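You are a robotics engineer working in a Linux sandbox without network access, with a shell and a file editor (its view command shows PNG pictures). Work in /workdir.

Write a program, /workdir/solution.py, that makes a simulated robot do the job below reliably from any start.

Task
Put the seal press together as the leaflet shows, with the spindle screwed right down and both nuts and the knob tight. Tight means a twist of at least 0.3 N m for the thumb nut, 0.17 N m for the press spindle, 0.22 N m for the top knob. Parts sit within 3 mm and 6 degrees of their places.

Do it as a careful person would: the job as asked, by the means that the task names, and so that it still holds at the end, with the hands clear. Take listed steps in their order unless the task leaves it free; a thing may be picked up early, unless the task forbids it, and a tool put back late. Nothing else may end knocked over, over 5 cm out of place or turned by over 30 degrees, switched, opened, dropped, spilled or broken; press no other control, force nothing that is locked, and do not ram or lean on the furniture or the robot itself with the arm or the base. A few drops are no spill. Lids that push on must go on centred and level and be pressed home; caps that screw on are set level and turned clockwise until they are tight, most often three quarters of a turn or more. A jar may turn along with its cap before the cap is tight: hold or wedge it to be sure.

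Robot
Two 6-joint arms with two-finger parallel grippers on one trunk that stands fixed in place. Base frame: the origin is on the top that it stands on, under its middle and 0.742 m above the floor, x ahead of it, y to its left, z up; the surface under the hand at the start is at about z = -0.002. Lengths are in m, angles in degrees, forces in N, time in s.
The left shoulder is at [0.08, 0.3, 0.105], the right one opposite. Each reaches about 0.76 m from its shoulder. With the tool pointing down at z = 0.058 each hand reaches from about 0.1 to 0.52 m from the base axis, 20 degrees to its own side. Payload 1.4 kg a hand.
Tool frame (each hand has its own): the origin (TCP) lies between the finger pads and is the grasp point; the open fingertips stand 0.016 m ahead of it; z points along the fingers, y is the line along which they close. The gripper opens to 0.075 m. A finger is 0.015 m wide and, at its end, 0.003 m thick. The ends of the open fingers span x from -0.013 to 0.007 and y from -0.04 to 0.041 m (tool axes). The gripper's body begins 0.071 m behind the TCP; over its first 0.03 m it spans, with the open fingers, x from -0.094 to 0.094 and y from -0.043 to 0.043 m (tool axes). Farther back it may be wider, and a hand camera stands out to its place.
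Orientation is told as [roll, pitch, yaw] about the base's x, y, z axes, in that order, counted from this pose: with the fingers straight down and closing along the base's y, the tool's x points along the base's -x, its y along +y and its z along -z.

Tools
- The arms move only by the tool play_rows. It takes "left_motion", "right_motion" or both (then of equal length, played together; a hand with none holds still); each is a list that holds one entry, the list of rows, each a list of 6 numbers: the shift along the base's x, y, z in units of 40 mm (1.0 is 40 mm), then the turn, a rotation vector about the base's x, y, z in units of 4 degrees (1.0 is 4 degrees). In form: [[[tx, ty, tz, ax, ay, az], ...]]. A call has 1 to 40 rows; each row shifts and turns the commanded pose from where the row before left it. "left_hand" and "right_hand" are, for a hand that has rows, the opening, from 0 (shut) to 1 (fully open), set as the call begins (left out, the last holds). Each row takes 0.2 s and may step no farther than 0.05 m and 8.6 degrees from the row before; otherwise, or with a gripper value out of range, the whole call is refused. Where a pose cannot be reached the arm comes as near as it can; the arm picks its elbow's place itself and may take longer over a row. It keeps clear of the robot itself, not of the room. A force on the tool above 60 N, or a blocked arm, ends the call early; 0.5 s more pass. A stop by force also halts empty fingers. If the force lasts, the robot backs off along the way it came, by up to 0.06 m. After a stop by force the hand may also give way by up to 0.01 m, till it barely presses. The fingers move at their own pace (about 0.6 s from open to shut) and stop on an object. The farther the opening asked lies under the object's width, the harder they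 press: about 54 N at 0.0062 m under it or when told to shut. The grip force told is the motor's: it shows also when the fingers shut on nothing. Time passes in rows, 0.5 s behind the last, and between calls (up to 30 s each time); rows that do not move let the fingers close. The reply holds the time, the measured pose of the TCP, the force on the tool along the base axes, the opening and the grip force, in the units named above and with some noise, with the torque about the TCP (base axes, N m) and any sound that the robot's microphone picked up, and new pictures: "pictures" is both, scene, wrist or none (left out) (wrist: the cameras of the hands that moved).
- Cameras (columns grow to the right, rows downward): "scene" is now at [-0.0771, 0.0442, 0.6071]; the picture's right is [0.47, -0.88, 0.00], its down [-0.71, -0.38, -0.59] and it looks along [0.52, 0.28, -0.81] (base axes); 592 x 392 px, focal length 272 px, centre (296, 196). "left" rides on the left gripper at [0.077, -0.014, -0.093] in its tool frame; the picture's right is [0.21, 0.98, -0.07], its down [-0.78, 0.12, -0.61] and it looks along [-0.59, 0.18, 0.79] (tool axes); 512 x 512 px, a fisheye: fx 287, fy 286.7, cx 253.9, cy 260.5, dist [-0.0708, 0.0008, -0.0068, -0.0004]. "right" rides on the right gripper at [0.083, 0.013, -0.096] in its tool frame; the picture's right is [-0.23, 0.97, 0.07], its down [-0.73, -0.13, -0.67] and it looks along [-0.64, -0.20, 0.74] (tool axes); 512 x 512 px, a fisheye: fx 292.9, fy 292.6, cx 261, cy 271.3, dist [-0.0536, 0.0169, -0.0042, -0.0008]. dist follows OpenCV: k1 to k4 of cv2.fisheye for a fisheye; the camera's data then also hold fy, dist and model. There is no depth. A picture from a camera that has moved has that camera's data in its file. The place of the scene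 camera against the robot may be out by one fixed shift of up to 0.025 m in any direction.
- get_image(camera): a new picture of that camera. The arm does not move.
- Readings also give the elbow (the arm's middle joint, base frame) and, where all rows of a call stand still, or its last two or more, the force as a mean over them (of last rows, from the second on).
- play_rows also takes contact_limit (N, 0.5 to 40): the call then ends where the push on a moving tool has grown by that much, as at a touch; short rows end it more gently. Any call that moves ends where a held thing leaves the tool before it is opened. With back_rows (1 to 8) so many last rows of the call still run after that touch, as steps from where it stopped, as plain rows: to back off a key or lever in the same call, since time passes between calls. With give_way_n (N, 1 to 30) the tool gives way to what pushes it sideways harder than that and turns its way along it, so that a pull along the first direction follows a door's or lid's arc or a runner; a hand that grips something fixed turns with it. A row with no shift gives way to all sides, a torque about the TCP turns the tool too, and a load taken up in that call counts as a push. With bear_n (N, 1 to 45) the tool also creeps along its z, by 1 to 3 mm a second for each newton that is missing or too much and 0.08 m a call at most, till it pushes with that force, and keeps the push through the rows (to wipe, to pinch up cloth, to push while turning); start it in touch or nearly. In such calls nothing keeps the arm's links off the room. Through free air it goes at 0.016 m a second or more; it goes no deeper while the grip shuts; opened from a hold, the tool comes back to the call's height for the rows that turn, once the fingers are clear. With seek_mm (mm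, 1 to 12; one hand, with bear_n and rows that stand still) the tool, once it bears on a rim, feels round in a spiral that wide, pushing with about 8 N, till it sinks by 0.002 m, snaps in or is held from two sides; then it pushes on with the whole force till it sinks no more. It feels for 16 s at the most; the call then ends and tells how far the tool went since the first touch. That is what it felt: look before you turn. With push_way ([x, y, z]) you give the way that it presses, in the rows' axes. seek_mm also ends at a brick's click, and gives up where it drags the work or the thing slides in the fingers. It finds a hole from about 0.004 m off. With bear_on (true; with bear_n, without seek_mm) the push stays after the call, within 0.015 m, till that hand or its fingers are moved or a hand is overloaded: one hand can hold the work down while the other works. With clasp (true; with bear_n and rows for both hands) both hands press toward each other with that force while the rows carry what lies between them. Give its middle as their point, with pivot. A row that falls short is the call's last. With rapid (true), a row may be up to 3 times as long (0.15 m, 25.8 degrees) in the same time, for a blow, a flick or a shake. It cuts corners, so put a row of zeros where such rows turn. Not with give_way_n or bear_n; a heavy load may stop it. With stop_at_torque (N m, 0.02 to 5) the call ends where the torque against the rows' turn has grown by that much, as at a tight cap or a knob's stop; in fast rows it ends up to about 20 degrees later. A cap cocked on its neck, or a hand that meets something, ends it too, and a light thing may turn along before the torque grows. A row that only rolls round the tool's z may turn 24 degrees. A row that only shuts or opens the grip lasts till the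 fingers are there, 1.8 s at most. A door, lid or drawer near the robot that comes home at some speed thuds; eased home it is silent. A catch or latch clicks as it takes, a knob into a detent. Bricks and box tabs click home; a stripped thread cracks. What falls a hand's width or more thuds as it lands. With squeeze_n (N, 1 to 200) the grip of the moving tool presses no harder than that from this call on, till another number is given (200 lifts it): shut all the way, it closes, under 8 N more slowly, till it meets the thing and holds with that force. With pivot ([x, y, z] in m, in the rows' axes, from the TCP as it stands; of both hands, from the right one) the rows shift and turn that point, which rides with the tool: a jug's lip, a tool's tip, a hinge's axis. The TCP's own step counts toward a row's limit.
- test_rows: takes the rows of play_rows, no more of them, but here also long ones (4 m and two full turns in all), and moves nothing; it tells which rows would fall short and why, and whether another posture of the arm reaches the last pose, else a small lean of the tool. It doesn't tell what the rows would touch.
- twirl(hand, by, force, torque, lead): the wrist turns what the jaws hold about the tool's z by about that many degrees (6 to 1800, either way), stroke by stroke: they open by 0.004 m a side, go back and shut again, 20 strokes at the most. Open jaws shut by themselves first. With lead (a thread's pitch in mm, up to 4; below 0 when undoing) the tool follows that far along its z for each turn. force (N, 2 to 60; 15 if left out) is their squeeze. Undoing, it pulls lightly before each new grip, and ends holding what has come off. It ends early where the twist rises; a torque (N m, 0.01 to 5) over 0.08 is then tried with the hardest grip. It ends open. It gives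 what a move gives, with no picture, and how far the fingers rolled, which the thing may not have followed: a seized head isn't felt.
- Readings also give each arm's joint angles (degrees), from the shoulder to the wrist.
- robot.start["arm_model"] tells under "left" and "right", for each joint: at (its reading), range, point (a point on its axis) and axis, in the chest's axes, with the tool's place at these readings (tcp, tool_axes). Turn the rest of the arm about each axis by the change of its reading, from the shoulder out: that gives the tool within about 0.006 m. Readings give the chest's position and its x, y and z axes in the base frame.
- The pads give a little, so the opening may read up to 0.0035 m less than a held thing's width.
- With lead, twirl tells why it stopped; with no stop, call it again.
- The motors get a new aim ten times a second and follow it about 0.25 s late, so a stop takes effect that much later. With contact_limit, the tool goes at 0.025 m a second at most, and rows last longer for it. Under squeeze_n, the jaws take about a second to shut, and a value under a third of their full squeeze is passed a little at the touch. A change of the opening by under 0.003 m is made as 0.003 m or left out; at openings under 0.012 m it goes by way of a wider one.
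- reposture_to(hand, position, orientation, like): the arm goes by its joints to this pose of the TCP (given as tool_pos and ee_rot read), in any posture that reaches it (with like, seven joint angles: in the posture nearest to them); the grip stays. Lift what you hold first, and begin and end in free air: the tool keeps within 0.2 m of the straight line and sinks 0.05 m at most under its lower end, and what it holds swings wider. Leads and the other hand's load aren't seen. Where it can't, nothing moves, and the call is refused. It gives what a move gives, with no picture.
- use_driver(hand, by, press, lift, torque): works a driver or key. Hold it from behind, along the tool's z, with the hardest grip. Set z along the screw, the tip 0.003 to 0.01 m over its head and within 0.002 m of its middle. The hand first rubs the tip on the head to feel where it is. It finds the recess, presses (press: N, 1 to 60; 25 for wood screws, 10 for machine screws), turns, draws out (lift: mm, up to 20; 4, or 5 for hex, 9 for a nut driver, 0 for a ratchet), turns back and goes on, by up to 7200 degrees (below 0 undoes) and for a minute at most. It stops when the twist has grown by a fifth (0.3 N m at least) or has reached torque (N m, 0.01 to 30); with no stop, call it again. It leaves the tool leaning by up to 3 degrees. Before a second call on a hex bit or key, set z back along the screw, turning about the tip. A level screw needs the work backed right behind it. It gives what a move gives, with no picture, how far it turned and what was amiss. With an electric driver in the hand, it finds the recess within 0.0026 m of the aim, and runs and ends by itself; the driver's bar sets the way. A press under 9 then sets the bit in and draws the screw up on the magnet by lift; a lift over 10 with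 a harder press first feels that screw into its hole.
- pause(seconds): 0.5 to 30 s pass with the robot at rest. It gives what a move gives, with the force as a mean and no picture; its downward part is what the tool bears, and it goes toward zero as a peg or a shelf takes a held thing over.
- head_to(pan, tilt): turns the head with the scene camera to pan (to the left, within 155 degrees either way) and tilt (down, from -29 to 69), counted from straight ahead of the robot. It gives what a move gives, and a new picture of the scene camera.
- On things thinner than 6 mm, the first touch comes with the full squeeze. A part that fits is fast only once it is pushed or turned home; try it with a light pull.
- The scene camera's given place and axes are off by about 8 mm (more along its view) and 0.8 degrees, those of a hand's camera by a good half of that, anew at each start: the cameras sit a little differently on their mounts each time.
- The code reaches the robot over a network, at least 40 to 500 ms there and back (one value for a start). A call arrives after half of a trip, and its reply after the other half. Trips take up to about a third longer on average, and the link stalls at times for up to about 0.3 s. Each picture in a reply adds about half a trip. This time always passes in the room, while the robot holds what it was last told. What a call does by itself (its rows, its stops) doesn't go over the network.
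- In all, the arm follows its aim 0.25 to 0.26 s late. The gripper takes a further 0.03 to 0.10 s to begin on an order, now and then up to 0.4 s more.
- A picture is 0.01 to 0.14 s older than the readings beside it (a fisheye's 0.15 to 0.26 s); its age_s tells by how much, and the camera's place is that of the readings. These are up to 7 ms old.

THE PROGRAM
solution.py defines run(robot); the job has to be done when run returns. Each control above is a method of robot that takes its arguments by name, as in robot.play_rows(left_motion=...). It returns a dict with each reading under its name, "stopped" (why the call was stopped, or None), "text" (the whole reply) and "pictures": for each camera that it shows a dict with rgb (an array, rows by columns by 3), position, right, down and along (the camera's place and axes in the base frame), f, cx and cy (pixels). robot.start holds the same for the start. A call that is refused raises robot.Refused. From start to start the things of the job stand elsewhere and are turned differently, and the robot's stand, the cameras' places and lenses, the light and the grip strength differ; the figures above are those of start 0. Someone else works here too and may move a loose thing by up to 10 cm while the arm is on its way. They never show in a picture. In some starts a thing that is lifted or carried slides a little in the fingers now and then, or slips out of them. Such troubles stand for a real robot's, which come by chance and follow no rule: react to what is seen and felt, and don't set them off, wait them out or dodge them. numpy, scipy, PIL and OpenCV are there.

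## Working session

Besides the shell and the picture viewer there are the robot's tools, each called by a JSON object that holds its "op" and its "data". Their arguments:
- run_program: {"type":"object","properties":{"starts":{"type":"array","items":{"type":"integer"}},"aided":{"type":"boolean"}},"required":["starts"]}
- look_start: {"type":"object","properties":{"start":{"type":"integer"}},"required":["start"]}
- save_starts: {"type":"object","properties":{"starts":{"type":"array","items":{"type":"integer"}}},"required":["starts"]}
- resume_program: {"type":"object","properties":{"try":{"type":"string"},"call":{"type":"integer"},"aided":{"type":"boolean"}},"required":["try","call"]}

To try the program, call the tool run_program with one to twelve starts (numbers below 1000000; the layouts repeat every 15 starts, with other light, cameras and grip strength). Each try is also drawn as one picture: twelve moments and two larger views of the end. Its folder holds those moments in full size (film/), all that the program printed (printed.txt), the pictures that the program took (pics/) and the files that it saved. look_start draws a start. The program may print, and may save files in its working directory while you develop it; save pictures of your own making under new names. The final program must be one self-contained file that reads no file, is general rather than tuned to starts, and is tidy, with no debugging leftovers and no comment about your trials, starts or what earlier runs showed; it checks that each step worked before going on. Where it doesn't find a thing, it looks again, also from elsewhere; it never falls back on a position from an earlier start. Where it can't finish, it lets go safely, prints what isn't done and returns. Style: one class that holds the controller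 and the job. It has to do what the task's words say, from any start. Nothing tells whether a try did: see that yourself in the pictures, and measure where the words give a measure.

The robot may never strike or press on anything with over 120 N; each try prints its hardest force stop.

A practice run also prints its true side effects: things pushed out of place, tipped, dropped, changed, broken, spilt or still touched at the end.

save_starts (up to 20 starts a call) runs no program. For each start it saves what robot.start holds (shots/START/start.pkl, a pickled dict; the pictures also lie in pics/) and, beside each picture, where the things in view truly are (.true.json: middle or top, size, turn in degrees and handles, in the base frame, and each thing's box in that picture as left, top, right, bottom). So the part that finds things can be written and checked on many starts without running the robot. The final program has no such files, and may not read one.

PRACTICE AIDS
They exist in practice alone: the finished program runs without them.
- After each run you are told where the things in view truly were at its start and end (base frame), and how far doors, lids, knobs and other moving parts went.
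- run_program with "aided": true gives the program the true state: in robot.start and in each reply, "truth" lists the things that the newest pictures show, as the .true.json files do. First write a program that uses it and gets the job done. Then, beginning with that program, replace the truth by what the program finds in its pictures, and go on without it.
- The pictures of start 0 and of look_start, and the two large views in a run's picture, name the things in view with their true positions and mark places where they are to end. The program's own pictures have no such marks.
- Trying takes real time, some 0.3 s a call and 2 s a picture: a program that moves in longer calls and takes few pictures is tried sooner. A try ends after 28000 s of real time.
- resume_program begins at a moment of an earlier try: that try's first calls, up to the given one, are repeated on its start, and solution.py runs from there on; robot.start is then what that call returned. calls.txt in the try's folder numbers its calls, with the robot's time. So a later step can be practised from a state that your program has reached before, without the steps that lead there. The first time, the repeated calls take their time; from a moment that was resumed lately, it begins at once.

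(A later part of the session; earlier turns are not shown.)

View /workdir/tmp/a.png

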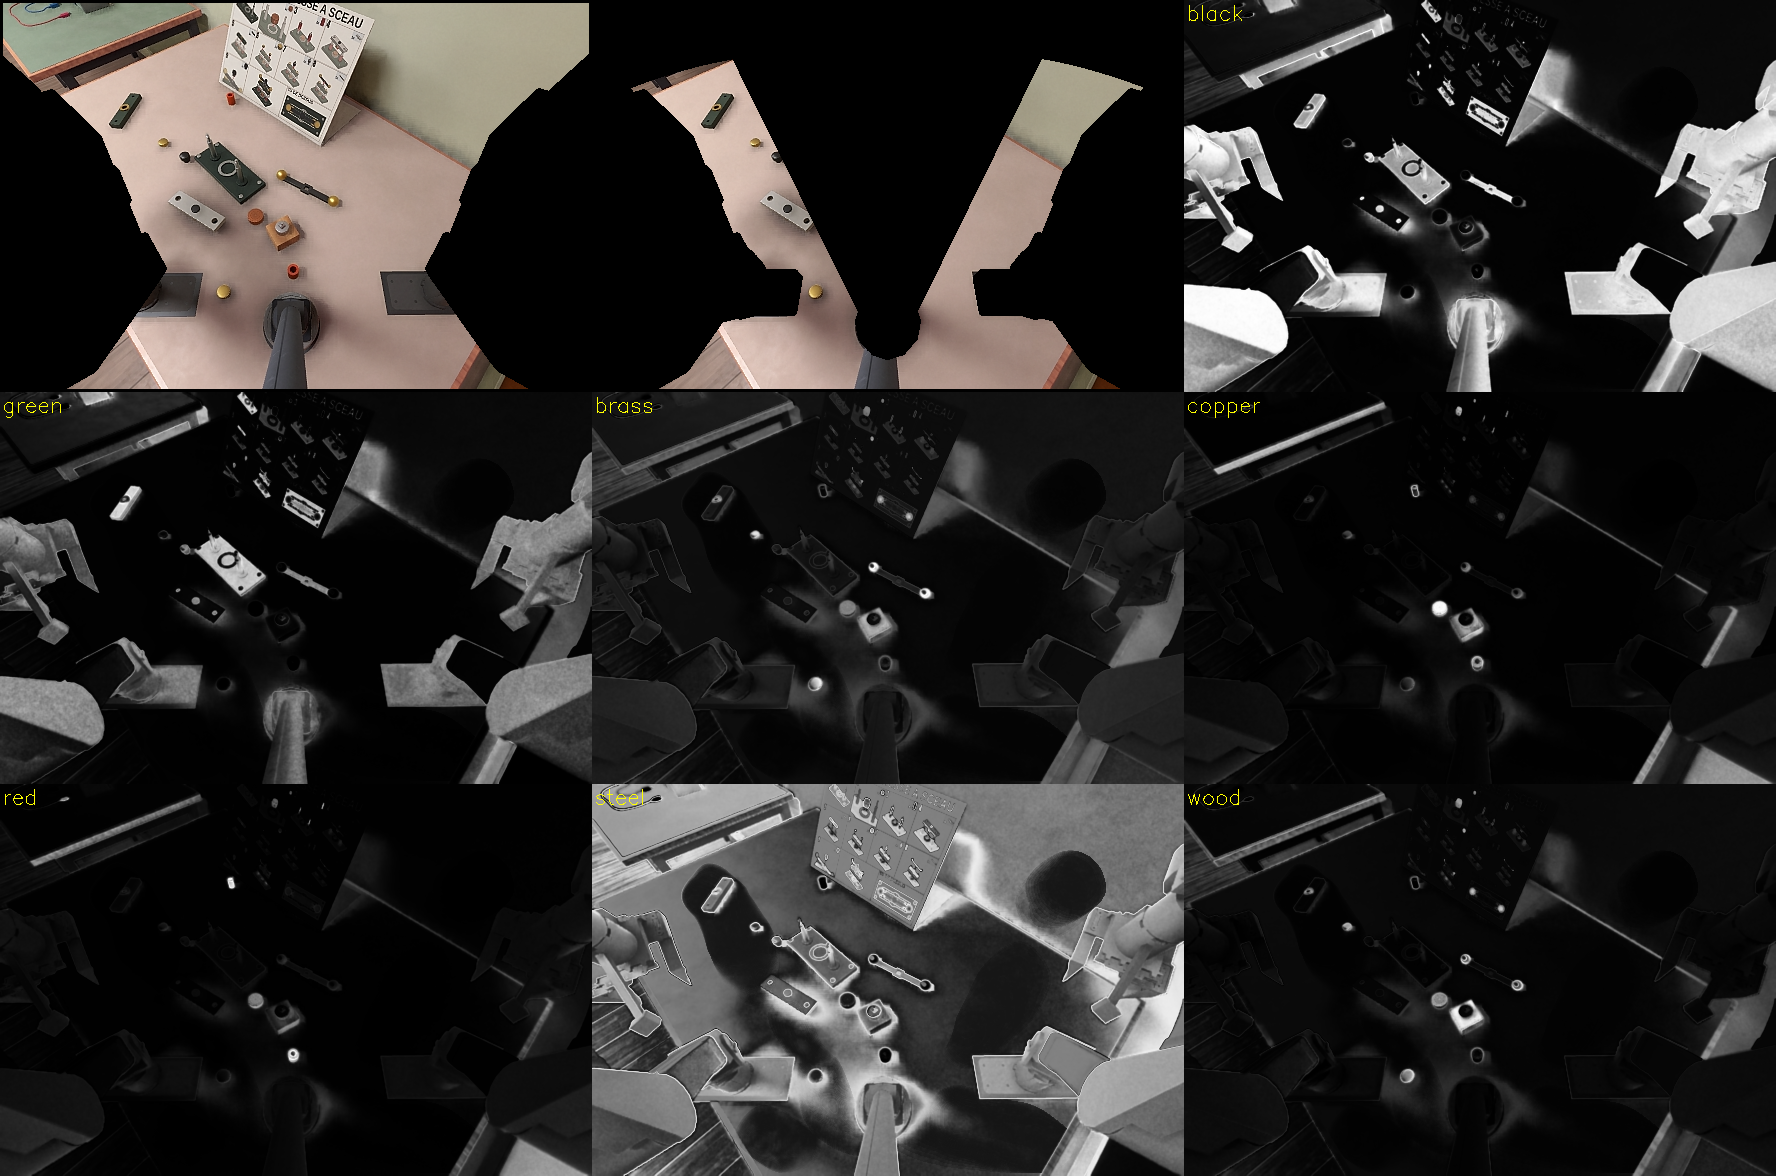

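```bash
cd /workdir; wc -l src/*.py tools/*.py; cat build.sh
```

```text
   125 src/10_geometry.py
    81 src/20_shapes.py
   124 src/30_fit.py
    68 src/35_detect.py
   103 src/40_arm.py
    27 src/45_parts.py
   314 src/50_core.py
   110 src/60_find.py
   362 src/70_job.py
    27 tools/c1.py
    17 tools/c2.py
    25 tools/cal1.py
    45 tools/cal2.py
    26 tools/d1.py
    10 tools/d2.py
    17 tools/d3.py
    17 tools/d4.py
   188 tools/dev.py
    55 tools/e1.py
    45 tools/e2.py
    22 tools/f1.py
    30 tools/f2.py
    38 tools/f3.py
    29 tools/f4.py
     8 tools/f5.py
    17 tools/fb.py
    12 tools/j1.py
    23 tools/k1.py
    13 tools/l1.py
    37 tools/l2.py
    93 tools/lib.py
     6 tools/m1.py
    28 tools/mock.py
    13 tools/mont.py
    47 tools/off.py
     1 tools/opt.py
     5 tools/r2.py
    16 tools/r3.py
    67 tools/rf.py
    29 tools/shapes.py
    23 tools/show.py
  1502 tools/sol.py
    24 tools/sq.py
    15 tools/sq2.py
    18 tools/t2.py
    12 tools/tab.py
    11 tools/v1.py
    12 tools/v2.py
   136 tools/vis.py
    11 tools/zoom.py
  4084 total
#!/bin/bash
# build.sh [final]
cd /workdir
cat src/*.py > tmp/final.py
cat tmp/final.py tools/dev.py > tools/sol.py
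if [ "$1" = final ]; then cp tmp/final.py solution.py; else cp tools/sol.py solution.py; fi
cd tools && python3 -c "import sol"
```

```bash
cd /workdir; cat src/00* src/10_geometry.py src/20_shapes.py 2>/dev/null
```

```text
"""Puts the seal press together: counter die, sleeves, die plate, bridge, nuts, spindle, fly arm, knob.

Every thing is a few convex solids whose outline is fitted to the pictures. All fits feed one
least-squares estimate of the arms' errors, the cameras' mounts, the size of the kit and the places of
the things. The arms are soft, so touch is read from how far the hand stays behind its aim.
"""
from itertools import product
from types import SimpleNamespace as Record

import cv2
import numpy as np
from scipy.spatial import ConvexHull
from scipy.spatial.transform import Rotation

MM = 1e-3
DEG = np.pi / 180
HANDS = ("left", "right")
X, Y, Z = np.eye(3)


# ---------------------------------------------------------------- poses and cameras

def pose(rotation=np.eye(3), position=(0, 0, 0)):
    """Homogeneous transforms; like the other helpers here it also takes stacks."""
    rotation, position = np.asarray(rotation, float), np.asarray(position, float)
    result = np.zeros(np.broadcast_shapes(rotation.shape[:-2], position.shape[:-1]) + (4, 4))
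    result[..., :3, :3], result[..., :3, 3], result[..., 3, 3] = rotation, position, 1
    return result


def shift(x=0, y=0, z=0):
    return pose(position=np.stack(np.broadcast_arrays(x, y, z), -1))


def turn(axis, angle=1.0):
    vectors = np.asarray(angle, float)[..., None] * axis
    return pose(Rotation.from_rotvec(vectors.reshape(-1, 3)).as_matrix().reshape(vectors.shape + (3,)))


def inverse(frame):
    back = np.swapaxes(frame[..., :3, :3], -1, -2)
    return pose(back, -(back @ frame[..., :3, 3:])[..., 0])


def carry(frame, points):
    """Points given in a frame, in the axes in which that frame is given."""
    origin = frame[:3, 3] if frame.ndim == 2 else frame[..., None, :3, 3]
    return np.asarray(points, float) @ np.swapaxes(frame[..., :3, :3], -1, -2) + origin


def nudge(frame, step):
    return frame @ pose(position=step[..., :3]) @ turn(step[..., 3:])


def gap(first, second):
    """The step, in the first frame's axes, that nudges it onto the second."""
    change = inverse(first) @ second
    return np.concatenate([change[..., :3, 3], Rotation.from_matrix(change[..., :3, :3]).as_rotvec()], -1)


def norm(vectors):
    return np.sqrt((np.asarray(vectors) ** 2).sum(-1))


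def unit(vectors):
    return vectors / (norm(vectors)[..., None] + 1e-15)


def heading(vector):
    return np.arctan2(vector[..., 1], vector[..., 0])


def wrap(angle, period=2 * np.pi):
    return (angle + period / 2) % period - period / 2


def rescaled(frame, factor):
    return pose(frame[..., :3, :3], frame[..., :3, 3] * factor)


DOWN = turn(Y, np.pi)


def lens_gain(picture, angle):
    return np.polyval([*picture["dist"][::-1], 1], np.minimum(angle ** 2, 1.7))


def project(picture, points):
    """Pixels of points that are given in the camera's axes."""
    if picture.get("model") == "fisheye":
        radius = norm(points[..., :2]) + 1e-12
        angle = np.arctan2(radius, points[..., 2])
        gain = angle * lens_gain(picture, angle) / radius
    else:
        gain = 1 / np.maximum(points[..., 2], 0.02)
    focus = np.array([picture["f"], picture.get("fy", picture["f"])])
    return points[..., :2] * gain[..., None] * focus + [picture["cx"] - 0.5, picture["cy"] - 0.5]


def sight_lines(picture, pixels):
    """The ways, in the camera's axes, in which pixels look."""
    focus = np.array([picture["f"], picture.get("fy", picture["f"])])
    flat = (np.asarray(pixels, float) - [picture["cx"] - 0.5, picture["cy"] - 0.5]) / focus
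    angle = np.arctan(norm(flat))
    if picture.get("model") == "fisheye":
        for _ in range(8):
            angle = norm(flat) / lens_gain(picture, angle)
    return np.concatenate([unit(flat) * np.sin(angle)[..., None], np.cos(angle)[..., None]], -1)


def told_camera(picture):
    axes = np.array([picture["right"], picture["down"], picture["along"]]).T
    return pose(Rotation.from_matrix(axes).as_matrix(), picture["position"])


def told_tool(reply, hand):
    spin = Rotation.from_euler("xyz", reply[hand + "_ee_rot"], degrees=True)
    return pose(spin.as_matrix(), reply[hand + "_tool_pos"]) @ DOWN


def sample(image, pixels):
    pixels = np.asarray(pixels, np.float32)
    return cv2.remap(image, pixels[..., 0], pixels[..., 1], cv2.INTER_LINEAR, borderMode=cv2.BORDER_REPLICATE)


# ---------------------------------------------------------------- shapes (in mm, for a kit of size 1)

def solid(paint, corners, spacing=2.2):
    """A convex solid with its faces' planes and with points strung along its edges."""
    corners = np.asarray(corners, float) * MM
    hull = ConvexHull(corners, qhull_options="Qt C-1e-9")
    planes, face = np.unique(hull.equations.round(7), axis=0, return_inverse=True)
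    face = face.ravel()
    marks = []
    for (index, triangle), side in product(enumerate(hull.simplices), range(3)):
        faces = face[index], face[hull.neighbors[index, side]]
        if faces[0] < faces[1]:
            start, end = corners[np.delete(triangle, side)]
            count = int(norm(end - start) / (spacing * MM)) + 1
            run = (end - start) / count
            marks += [[*(start + run * (step + 0.5)), *run, *faces] for step in range(count)]
    marks = np.array(marks)
    middle = corners.mean(0)
    return Record(paint=paint, corners=corners, middle=middle, radius=norm(corners - middle).max(), planes=planes,
                  points=marks[:, :3], runs=marks[:, 3:6], faces=marks[:, 6:].astype(int))


def lathe(paint, profile, x=0, y=0, sides=24):
    angles = np.arange(sides) * 2 * np.pi / sides
    gain = 3 / (2 + np.cos(np.pi / sides))
    return solid(paint, [[x + gain * r * np.cos(a), y + gain * r * np.sin(a), z] for r, z in profile for a in angles])


def disc(paint, radius, z, x=0, y=0, sides=24):
    return lathe(paint, [(radius, z - 0.05), (radius, z + 0.05)], x, y, sides)


def box(paint, length, width, low, high, x=0, y=0, spacing=2.2):
    return solid(paint, list(product((x - length / 2, x + length / 2), (y - width / 2, y + width / 2), (low, high))),
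                 spacing)


def moved(shape, frame, size=1.0):
    grown = frame @ np.diag([size, size, size, 1])
    result = []
    for part in shape:
        normals = part.planes[:, :3] @ frame[:3, :3].T
        result.append(Record(paint=part.paint, corners=carry(grown, part.corners), middle=carry(grown, part.middle),
                             planes=np.c_[normals, size * part.planes[:, 3] - normals @ frame[:3, 3]],
                             radius=size * part.radius, points=carry(grown, part.points),
                             runs=part.runs @ grown[:3, :3].T, faces=part.faces))
    return result


def finger(side):
    cuts = [[(x, side * y, z) for x in (6.5, back) for y in (inner, outer)] for z, back, inner, outer in
            ((13.6, -5.5, -0.17, 2.87), (-12.3, -28.2, 0.54, 7.5), (-55.3, -68.6, 4, 25.4), (-66, -68.6, 4, 25.4))]
    return [solid("finger", cuts[0] + cuts[1]), solid("finger", cuts[1] + cuts[2] + cuts[3])]


POSTS = (-62, 62)
BALL = [(15 * np.sin(a), 12 - 14.9 * np.cos(a)) for a in (np.arange(8) + 0.5) * np.pi / 8]
FINGERS = {side: finger(side) for side in (-1, 1)}
SHAPES = {
    "base": [box("green", 219.8, 89.6, 0.7, 14.7), disc("steel", 27.9, 21.9, sides=36), disc("green", 20.7, 22, sides=36),
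             *(disc("steel", 5.4, 19.2, x, y, 12) for x in (-98.1, 98.1) for y in (-32.1, 32.1)),
             *(lathe("steel", [(6.9, 22), (6.9, 83.7), (5.9, 84.7)], x, sides=16) for x in POSTS),
             *(lathe("steel", [(3.9, 84.7), (3.9, 108.1), (3.1, 108.9)], x, sides=16) for x in POSTS)],
    "die": [lathe("copper", [(19.5, 0), (20, 1), (20, 17.2), (19.2, 18)], sides=32)],
    "sleeve": [lathe("red", [(12.5, 0), (12.5, 34)]), disc("hole", 7.5, 34)],
    "plate": [box("steel", 156, 41.2, 14.3, 28.3), lathe("black", [(10.9, 28.3), (10.9, 34)]),
              lathe("brass", [(19.8, 0), (19.8, 14.3)]), *(disc("hole", 7.8, 28.3, x) for x in POSTS)],
    "bridge": [box("green", 156, 35.7, 0, 18.1), lathe("brass", [(14.9, 18.1), (14.9, 22.3)]), disc("hole", 8.6, 22.3),
               *(disc("hole", 4.8, 18.1, x, sides=12) for x in POSTS)],
    "nut": [lathe("brass", [(13.5, 5.3), (14.2, 6), (14.2, 15.3), (13.5, 16)], sides=32), lathe("brass", [(8, 0), (8, 5.3)])],
    "spindle": [lathe("steel", [(15.1, 29.8), (15.8, 30.5), (15.8, 49.2), (15.1, 49.9)], sides=32),
                lathe("steel", [(7.3, 0), (7.3, 29.8)], sides=16), box("square", 11.3, 11.3, 49.9, 58.4),
                lathe("square", [(3.8, 58.4), (3.8, 66.2), (3.2, 66.8)], sides=16)],
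    "fly arm": [box("black", 146, 15.8, 0, 9.8), box("black", 25.9, 25.9, 0, 9.9),
                *(lathe("brass", BALL, x, sides=18) for x in (-82, 82))],
    "knob": [lathe("black", [(11, 9), (14.4, 12), (14.4, 23), (13.4, 24.6), (6, 28)]), lathe("black", [(9.9, 0), (9.9, 9)])],
    "block": [box("wood", 60, 60, 0, 35.4)],
}
ROUND = ("die", "sleeve", "nut", "knob", "spindle")
```

```bash
cd /workdir; cat src/30_fit.py src/35_detect.py
```

```text
# ---------------------------------------------------------------- fitting outlines

def cast(shape, eye, ways):
    """How far each ray goes, and which solid it meets first (-1 for none)."""
    depth, which = np.full(len(ways), np.inf), np.full(len(ways), -1)
    for index, part in enumerate(shape):
        towards = part.middle - eye
        near = np.flatnonzero(towards @ towards - (ways @ towards) ** 2 < part.radius ** 2)
        if len(near):
            slope = ways[near] @ part.planes[:, :3].T + 1e-12
            reach = -(part.planes[:, :3] @ eye + part.planes[:, 3]) / slope
            enter = np.where(slope < 0, reach, 0).max(1)
            hit = (enter < np.where(slope > 0, reach, np.inf).min(1)) & (enter < depth[near])
            depth[near[hit]], which[near[hit]] = enter[hit], index
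    return depth, which


def outline(shape, eye, around=()):
    """Visible points where the paint changes, with the outline's run and outward way there."""
    rims = []
    for index, part in enumerate(shape):
        front = (part.planes[:, :3] @ eye + part.planes[:, 3] > 0)[part.faces]
        rim = front[:, 0] != front[:, 1]
        rims.append((part.points[rim], part.runs[rim], np.full(rim.sum(), index)))
    points, runs, owner = map(np.concatenate, zip(*rims))
    outward = unit(np.cross(runs, points - eye))
    outward *= np.sign(((points - np.array([part.middle for part in shape])[owner]) * outward).sum(1))[:, None]
    sights = np.vstack([points + 0.4 * MM * outward, points - 0.2 * MM * outward]) - eye
    depth, which = (values.reshape(2, -1) for values in cast([*shape, *around], eye, unit(sights)))
    paints = np.array([part.paint for part in [*shape, *around]] + [""])
    seen = (depth[0] > norm(points - eye) - 1.2 * MM) & (paints[which[0]] != paints[owner]) & (which[1] == owner)
    return points[seen], runs[seen], outward[seen], owner[seen]


def unshaded(colours, ground):
    """Stresses what a shadow on that ground can't explain."""
    ground = unit(ground)
    return 2.2 * colours - 1.4 * ground * (colours * ground).sum(-1, keepdims=True)


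def find_edges(picture, marks, frame, reach, free):
    """For each point of an outline, the likeliest edge in the picture within reach (pixels)."""
    points, runs, outward, owner = marks
    if len(points) < 6:
        return None
    pixels, ahead, beside = project(picture, carry(frame, [points, points + runs / 10, points + 0.1 * MM * outward]))
    along = unit(ahead - pixels)
    across = along[:, ::-1] * [1, -1]
    gain = ((beside - pixels) * across).sum(1) / (0.1 * MM)
    length = np.minimum(10 * norm(ahead - pixels), 4)
    keep = (sample(free, pixels[None])[0] > 0) & (length > 0.15)
    if keep.sum() < 6:
        return None
    shown = length[keep].sum() / length.sum()
    points, outward, owner, pixels, along, across, gain, length = (
        values[keep] for values in (points, outward, owner, pixels, along, across, gain, length))
    steps = np.arange(-np.ceil(reach) - 1.5, np.ceil(reach) + 1.6, 0.5)
    line = pixels[:, None] + steps[:, None] * across[:, None]
    profile = sum(sample(picture["light"], line + side * along[:, None]) for side in (-1, 0, 1)) / 3
    behind = np.where(gain[:, None] > 0, profile[:, -4:].mean(1), profile[:, :4].mean(1))[:, None]
    slope = norm(unshaded(profile[:, 2:] - profile[:, :-2], behind))
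    tone = unshaded(160 * np.sqrt(profile + 0.01), np.sqrt(behind + 0.01))
    peak = (slope[:, 1:-1] >= slope[:, :-2]) & (slope[:, 1:-1] > slope[:, 2:]) & (sample(free, line)[:, 2:-2] > 0)
    strength = norm(tone[:, 3:-1] - tone[:, 1:-3]) * peak
    steps = steps[2:-2]
    rows, best = np.arange(len(pixels)), (strength ** 0.7 * np.exp(-(steps / reach) ** 2)).argmax(1)
    before, top, after = (slope[rows, best + step] for step in range(3))
    offset = steps[best] + np.clip(0.25 * (before - after) / np.minimum(before - 2 * top + after, -1e-9), -0.25, 0.25)
    return Record(pixels=pixels, owner=owner, length=length, shown=shown, offset=offset,
                  weight=length * np.clip((strength[rows, best] - 3) / 9, 0, 1),
                  slopes=np.c_[outward, np.cross(points, outward)] * gain[:, None])


def fit_outline(picture, marks, start, prior, doubt, reaches, free):
    """Moves an outline onto the picture's edges. Poses are in the camera's axes; doubt is the prior's covariance."""
    belief = np.linalg.inv(doubt)
    frame, edges = start, None
    for reach in reaches:
        edges = find_edges(picture, marks, frame, reach, free)
        if edges is None:
            return None
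        pull = belief @ gap(prior, frame)
        edges.miss = edges.offset
        for width in np.linspace(reach / 2, max(reach / 6, 0.45), 5):
            weight = edges.weight / 3 / (1 + (edges.miss / width) ** 2 / 2) ** 2 / max(width, 1.0) ** 2
            edges.knowledge = edges.slopes.T @ (edges.slopes * weight[:, None])
            step = np.linalg.solve(edges.knowledge + belief, edges.slopes.T @ (weight * edges.offset) - pull)
            edges.miss = edges.offset - edges.slopes @ step
        frame = nudge(frame, step)
    edges.frame = frame
    edges.support = edges.weight * np.exp(-edges.miss ** 2 / 2)
    edges.score = edges.support.sum() / edges.length.sum()
    return edges


def square_vote(picture, frame):
    """A complex number whose angle is four times the turn of the spindle's square against that frame."""
    tone, square, vote = np.sqrt(picture["light"]), SHAPES["spindle"][2], 0
    for spin in np.arange(30) * 3 * DEG:
        turned = frame @ turn(Z, spin)
        eye = inverse(turned)[:3, 3]
        seen = cast(SHAPES["spindle"], eye, unit(square.points - eye))[0] > norm(square.points - eye) - 0.5 * MM
        pixels, ahead = project(picture, carry(turned, [square.points[seen], (square.points + square.runs)[seen]]))
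        along = unit(ahead - pixels)[:, None]
        line = pixels[:, None] + np.arange(-2, 3)[:, None] * along[..., ::-1] * [1, -1]
        before, after = sample(tone, line - along), sample(tone, line + along)
        sharpness = norm(np.diff(before + after, axis=1)).max(1) - norm(after - before).max(1)
        vote += max(sharpness.mean(), 0) ** 2 * np.exp(4j * spin)
    return vote


def blot(mask, picture, shape, frame, rim=3, value=0):
    """Paints a shape, given in the camera's axes, into a mask."""
    for part in shape:
        points = carry(frame, np.vstack([part.corners, part.points[::3]]))
        points = points[points[:, 2] > 0.005]
        if len(points) > 2:
            hull = cv2.convexHull(project(picture, points).round().astype(np.int32))
            cv2.fillConvexPoly(mask, hull, value)
            if rim:
                cv2.polylines(mask, [hull], True, value, 2 * rim)
    return mask



# ---------------------------------------------------------------- colours

PAINTS = {  # logarithms of red to green, of green to blue and of brightness to the table's: their means and spreads
    "black": ((0.2, 0.25, -2.3), (0.25, 0.25, 0.6)), "hole": ((0.8, 0.3, -2.2), (1.5, 0.8, 0.8)),
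    "green": ((-0.1, 0.45, -2.2), (0.22, 0.22, 0.6)), "brass": ((0.7, 1.5, -1.1), (0.35, 0.5, 0.7)),
    "copper": ((1.3, 0.95, -1.3), (0.3, 0.4, 0.7)), "red": ((2, 0.4, -1.8), (0.45, 0.5, 0.7)),
    "steel": ((0.25, 0.35, -0.6), (0.3, 0.3, 0.9)), "square": ((0.2, 0.3, -0.6), (0.3, 0.3, 0.9)),
    "wood": ((0.8, 1, -0.7), (0.25, 0.3, 0.7)),
}


def tints(light, ground):
    red, green, blue = np.moveaxis(np.log(light / ground.mean(-1, keepdims=True) + 0.03), -1, 0)
    return np.stack([red - green, green - blue, (red + green + blue) / 3], -1)


def paint_maps(picture, table, span):
    """For each paint, how much each pixel looks like it and unlike the table within span (pixels) of it."""
    filled = np.where(table[..., None], picture["rgb"], np.median(picture["rgb"][table > 0], 0).astype(np.uint8))
    ground = (cv2.medianBlur(filled, 2 * min(int(span), 120) + 1) / np.float32(160)) ** 2.2 + 1e-3
    tint = tints(picture["light"], ground)
    odd = 1 - 0.9 * np.exp(-norm((tint - tints(ground, ground)) / np.float32([0.25, 0.3, 0.6])) ** 2)
    return {paint: odd * np.exp(-norm((tint - mean) / spread) ** 2 / 6)
            for paint, (mean, spread) in zip(PAINTS, np.float32(list(PAINTS.values())))}


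def top_points(shape):
    """For each paint, some points that show it from above."""
    eye = np.array([0, 0, 10.0])
    ways = unit(np.array(list(product(np.arange(-110, 111, 2.5), np.arange(-45, 46, 2.5), [0]))) * MM - eye)
    depth, which = cast(shape, eye, ways)
    points, paints = eye + ways[which >= 0] * depth[which >= 0, None], np.array([part.paint for part in shape])[which[which >= 0]]
    return {paint: np.random.default_rng(0).permutation(points[paints == paint])[:48] for paint in np.unique(paints)}


def paint_score(picture, maps, probes, frames):
    """How well the colours bear out each of these poses (in the camera's axes)."""
    shares = [sample(maps[paint], project(picture, carry(frames, points))).mean(1) for paint, points in probes.items()]
    return np.prod(shares, 0) ** (1 / len(shares))


def leaflet_face(across, up):
    """Points of a leaflet of width 1, from the middle of its front edge."""
    return np.stack([across, 0.36 * up, 0.015 + 0.617 * up], -1)


def find_leaflet(picture, frame):
    """Pose and width of the leaflet, a sheet with print up to its edges that stands behind that frame and faces it."""
    tone = np.log(picture["light"] + 0.02)
    paper = cv2.morphologyEx(tone, cv2.MORPH_CLOSE, np.ones((7, 7)))
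    ink = np.float32((paper - tone).mean(2) > 0.15) * picture["free"]
    ink = np.minimum(4 * cv2.GaussianBlur(ink, (0, 0), 4), 1)
    run = np.linspace(-0.47, 0.47, 12)
    rim = np.vstack([np.c_[run, 0 * run + side][:, ::order] for side in (-0.5, 0.5) for order in (1, -1)])
    marks = leaflet_face(*np.vstack([rim * scale + [0, 0.5] for scale in (0.5, 0.8, 1.15, 0.985, 1.015)]).T)
    random, span = np.random.default_rng(0), np.array([0.3, 0.12, 15 * DEG, 0.07])
    guesses = random.uniform(-1, 1, (10000, 4))
    for spread in 0.15 * 0.8 ** np.arange(12):
        x, y, spin, width = ([0, 0.24, 0, 0.42] + span * guesses.clip(-1, 1)).T
        poses = shift(x, y) @ turn(Z, spin)
        pixels = project(picture, carry(frame @ poses, marks * width[:, None, None]))
        inks, tones = sample(ink, pixels).reshape(-1, 5, len(rim)), sample(paper, pixels).reshape(-1, 5, len(rim), 3)
        edge = np.minimum(norm(tones[:, 3] - tones[:, 4]), 1) ** 0.5 * sample(picture["free"], pixels[:, -len(rim):])
        order = np.argsort(-(inks[:, 0] + inks[:, 1] - inks[:, 2] + 2 * edge).mean(1))[:100]
        guesses = np.vstack([guesses[order], guesses[order.repeat(20)] + spread * random.normal(size=(2000, 4))])
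    return poses[order[0]], width[order[0]]
```

```bash
cd /workdir; cat src/40_arm.py src/45_parts.py
```

```text
# ---------------------------------------------------------------- the arms

BONES = (((0, 0, 0), Z), ((0.02, 0, 0), Y), ((0, 0, 0.264), Y), ((-0.06, 0, 0.245), Y), ((0, 0, 0.074), -X), ((0, 0, 0), Z))
HAND = shift(0.044, 0, 0.1663)
LIMITS = np.array([[-145, -85, 30, -86, -85, -115], [145, 115, 160, 86, 85, 115]]) * DEG
HOME = np.array([0, 24.8, 73, 82.2, 0, 0]) * DEG
MASSES = ((1, 1.2, (0, 0, 0.13)), (2, 0.85, (-0.03, 0, 0.12)), (3, 0.8, (0, 0, 0.066)), (5, 0.5, (0, 0, 0.076)))
DEAD_BAND = np.array([0.17, 0.29, 0.16, 0.52, 0.47, 0.58]) * DEG  # how far a joint trails its aim
PLAY = np.array([0.11, 0.05, 0.02, 0.04, 0.04, 0.04]) * DEG  # the share of that which the readings don't show
FULL_OPENING = 0.075
PALM = [box("finger", 100, 92, -100, -65, -44)]
LIMBS = {1: [box("robot", 76, 90, -35, 300, spacing=20)], 2: [box("robot", 76, 80, -35, 280, -60, spacing=20)],
         3: [box("robot", 130, 76, -30, 110, -25, spacing=20)],
         6: [box("robot", 200, 130, -160, -45, 3, spacing=20), box("robot", 66, 110, -45, 16, -26, spacing=20)]}
TABLE = [box("table", 3000, 3000, -200, 0, spacing=500)]


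def beads(start, end, count, radius):
    return np.c_[np.linspace(start, end, count), np.full(count, radius)] * MM


ARM_BEADS = {1: beads((0, 0, 130), (0, 0, 264), 3, 42), 2: beads((-60, 0, 0), (-60, 0, 245), 6, 38),
             3: beads((-55, 0, 70), (0, 0, 70), 2, 42), 5: beads((0, 0, 25), (0, 0, 60), 2, 36)}
HAND_BEADS = np.vstack([*(beads((-82, y, -79), (-8, y, -79), 4, 14) for y in (-32, -11, 11, 32)),
                        beads((15, 0, -100), (60, 0, -100), 3, 12)])
FINGER_BEADS = np.vstack([beads((5, 1.5, 13), (5, 2, -12), 6, 1.5), beads((-4, 1.5, 13), (-26, 2, -12), 7, 1.5),
                          beads((4, 3, 2), (4, 5, -12), 3, 2.5), beads((-12, 3, 2), (-25, 5, -12), 3, 2.5),
                          *(beads((x, y, -20), (far, out, -56), 5, 4) for x, far in ((2, 2), (-14, -31), (-30, -64))
                            for y, out in ((5, 8), (7, 21)))])


def skeleton(joints):
    """The frames of the six links and of the tool, from the arm's foot."""
    frames = [np.eye(4)]
    for (bone, axis), angle in zip(BONES, np.moveaxis(joints, -1, 0)):
        frames.append(frames[-1] @ shift(*bone) @ turn(axis, angle))
    return frames[1:] + [frames[-1] @ HAND]


def fold(radius, height):
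    """Shoulder and elbow angles that put the end of the forearm there."""
    upper, fore = 0.264, np.hypot(0.06, 0.245)
    bend = np.arccos(np.clip((radius ** 2 + height ** 2 - upper ** 2 - fore ** 2) / (2 * upper * fore), -1, 1))
    shoulder = np.arctan2(radius, height) - np.arctan2(fore * np.sin(bend), upper + fore * np.cos(bend))
    return shoulder, bend + np.arctan2(0.06, 0.245)


def solve_joints(tool):
    wrist = (tool @ inverse(HAND))[..., :3, 3]
    swing = heading(wrist)
    axes = turn(Z, -swing) @ tool
    pitch = np.arctan2(axes[..., 0, 2], axes[..., 2, 2]) % (2 * np.pi)
    lean, roll = np.arcsin(np.clip(axes[..., 1, 2], -1, 1)), np.arctan2(axes[..., 1, 0], axes[..., 1, 1])
    shoulder, elbow = fold(norm(wrist[..., :2]) - 0.02 - 0.074 * np.sin(pitch), wrist[..., 2] - 0.074 * np.cos(pitch))
    return np.stack([swing, shoulder, elbow, pitch - shoulder - elbow, lean, roll], -1)


def joint_room(joints):
    return np.minimum(joints - LIMITS[0], LIMITS[1] - joints).min(-1)


def weight_torques(joints):
    frames, torques = skeleton(joints), np.zeros(np.shape(joints))
    for link, mass, centre in MASSES:
        centre = (frames[link] @ shift(*centre))[..., :3, 3]
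        for joint in range(1, min(link, 4) + 1):
            lever, axis = centre - frames[joint][..., :3, 3], frames[joint][..., :3, :3] @ BONES[joint][1]
            torques[..., joint] += 9.81 * mass * (lever[..., 0] * axis[..., 1] - lever[..., 1] * axis[..., 0])
    return torques


def hoist(joints, height, radius):
    """The posture with the end of the forearm at least that high and at most that far out."""
    radius_now, _, height_now = skeleton(joints * [0, 1, 1, 1, 1, 1])[3][:3, 3]
    shoulder, elbow = fold(min(radius_now, radius) - 0.02, max(height_now, height))
    return np.array([joints[0], shoulder, elbow, min(joints[1:4].sum() - shoulder - elbow, 80 * DEG), *joints[4:]])


def spread_rows(corners, stride=1.0):
    """Postures, one for each row, along straight lines of the joints; they begin and end gently."""
    fine = np.vstack([np.linspace(start, end, 12) for start, end in zip(corners, corners[1:])])
    tools = skeleton(fine)[-1]
    steps = gap(tools[:-1], tools[1:])
    effort = np.r_[0, np.cumsum(np.maximum(norm(steps[:, :3]) / 0.046, norm(steps[:, 3:]) / (7.5 * DEG)))]
    count = int(effort[-1] / stride + min(2.4, 1 + 2 * effort[-1]))
    speed = np.minimum(np.minimum(np.arange(count), np.arange(count)[::-1]) * 0.4 + 0.45, 1)
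    marks = np.cumsum(speed) / speed.sum() * effort[-1]
    return np.stack([np.interp(marks, effort, column) for column in fine.T], -1)


def room_between(points, radii, solids, enough=0.04):
    """For each set of beads, its distance from the nearest solid."""
    room = np.full(points.shape[:-1], enough)
    radii = np.broadcast_to(radii, room.shape)
    low, high = points.min((0, 1)) - enough - radii.max(), points.max((0, 1)) + enough + radii.max()
    for part in solids:
        if (part.corners.max(0) > low).all() and (part.corners.min(0) < high).all():
            near = ((points - part.middle) ** 2) @ np.ones(3) < (part.radius + radii + enough) ** 2
            outside = (points[near] @ part.planes[:, :3].T + part.planes[:, 3]).max(1)
            room[near] = np.minimum(room[near], outside - radii[near])
    return room.min(1)


# ---------------------------------------------------------------- the parts (in mm, for a kit of size 1)

def part(grip, width, seat, gates, squeeze=200, pitch=0, twist=0):
    """grip: height at which it is held. seat and gates: height of its foot when it is home, and where it may catch on
    the way there. twist: what counts as tight (N m)."""
    return Record(grip=grip, width=width, seat=seat, gates=gates, squeeze=squeeze, pitch=pitch, twist=twist)


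PARTS = {
    "die": part(16, 40, 16, (22,)),
    "sleeve": part(25, 25, 22, (109, 84), squeeze=20),
    "plate": part(20, 42, 42, (95, 70)),
    "bridge": part(10, 36, 84, (109,)),
    "nut": part(11, 27.2, 102, (109,), pitch=1.25, twist=0.3),
    "spindle": part(41, 31, 76, (106,), pitch=2, twist=0.17),
    "fly arm": part(8.5, 26, 126, (143, 135)),
    "knob": part(17.5, 29, 136, (143,), pitch=1.25, twist=0.22),
}
STEPS = (("die", 0), ("sleeve", -62), ("sleeve", 62), ("plate", 0), ("bridge", 0), ("nut", -62), ("nut", 62),
         ("spindle", 0), ("fly arm", 0), ("knob", 0))
MIDDLES = {"base": 0, "block": 17.5 * MM, **{kind: PARTS[kind].grip * MM for kind in PARTS}}
KIT = ("base", "bridge", "fly arm", "plate", "block", "spindle", "die", "sleeve", "sleeve", "knob", "nut", "nut")
FACES = {"spindle": (0, 90), "sleeve": (0, 90), "knob": (0, 90), "nut": (0, 90, 180)}  # how far it may lie tipped over
HOSTS = {"spindle": "bridge", "fly arm": "spindle", "knob": "spindle"}
SEARCH = [(0, 0)] * 2 + [(0.75 * MM * n ** 0.5 * np.cos(2.4 * n), 0.75 * MM * n ** 0.5 * np.sin(2.4 * n)) for n in range(1, 15)]
```

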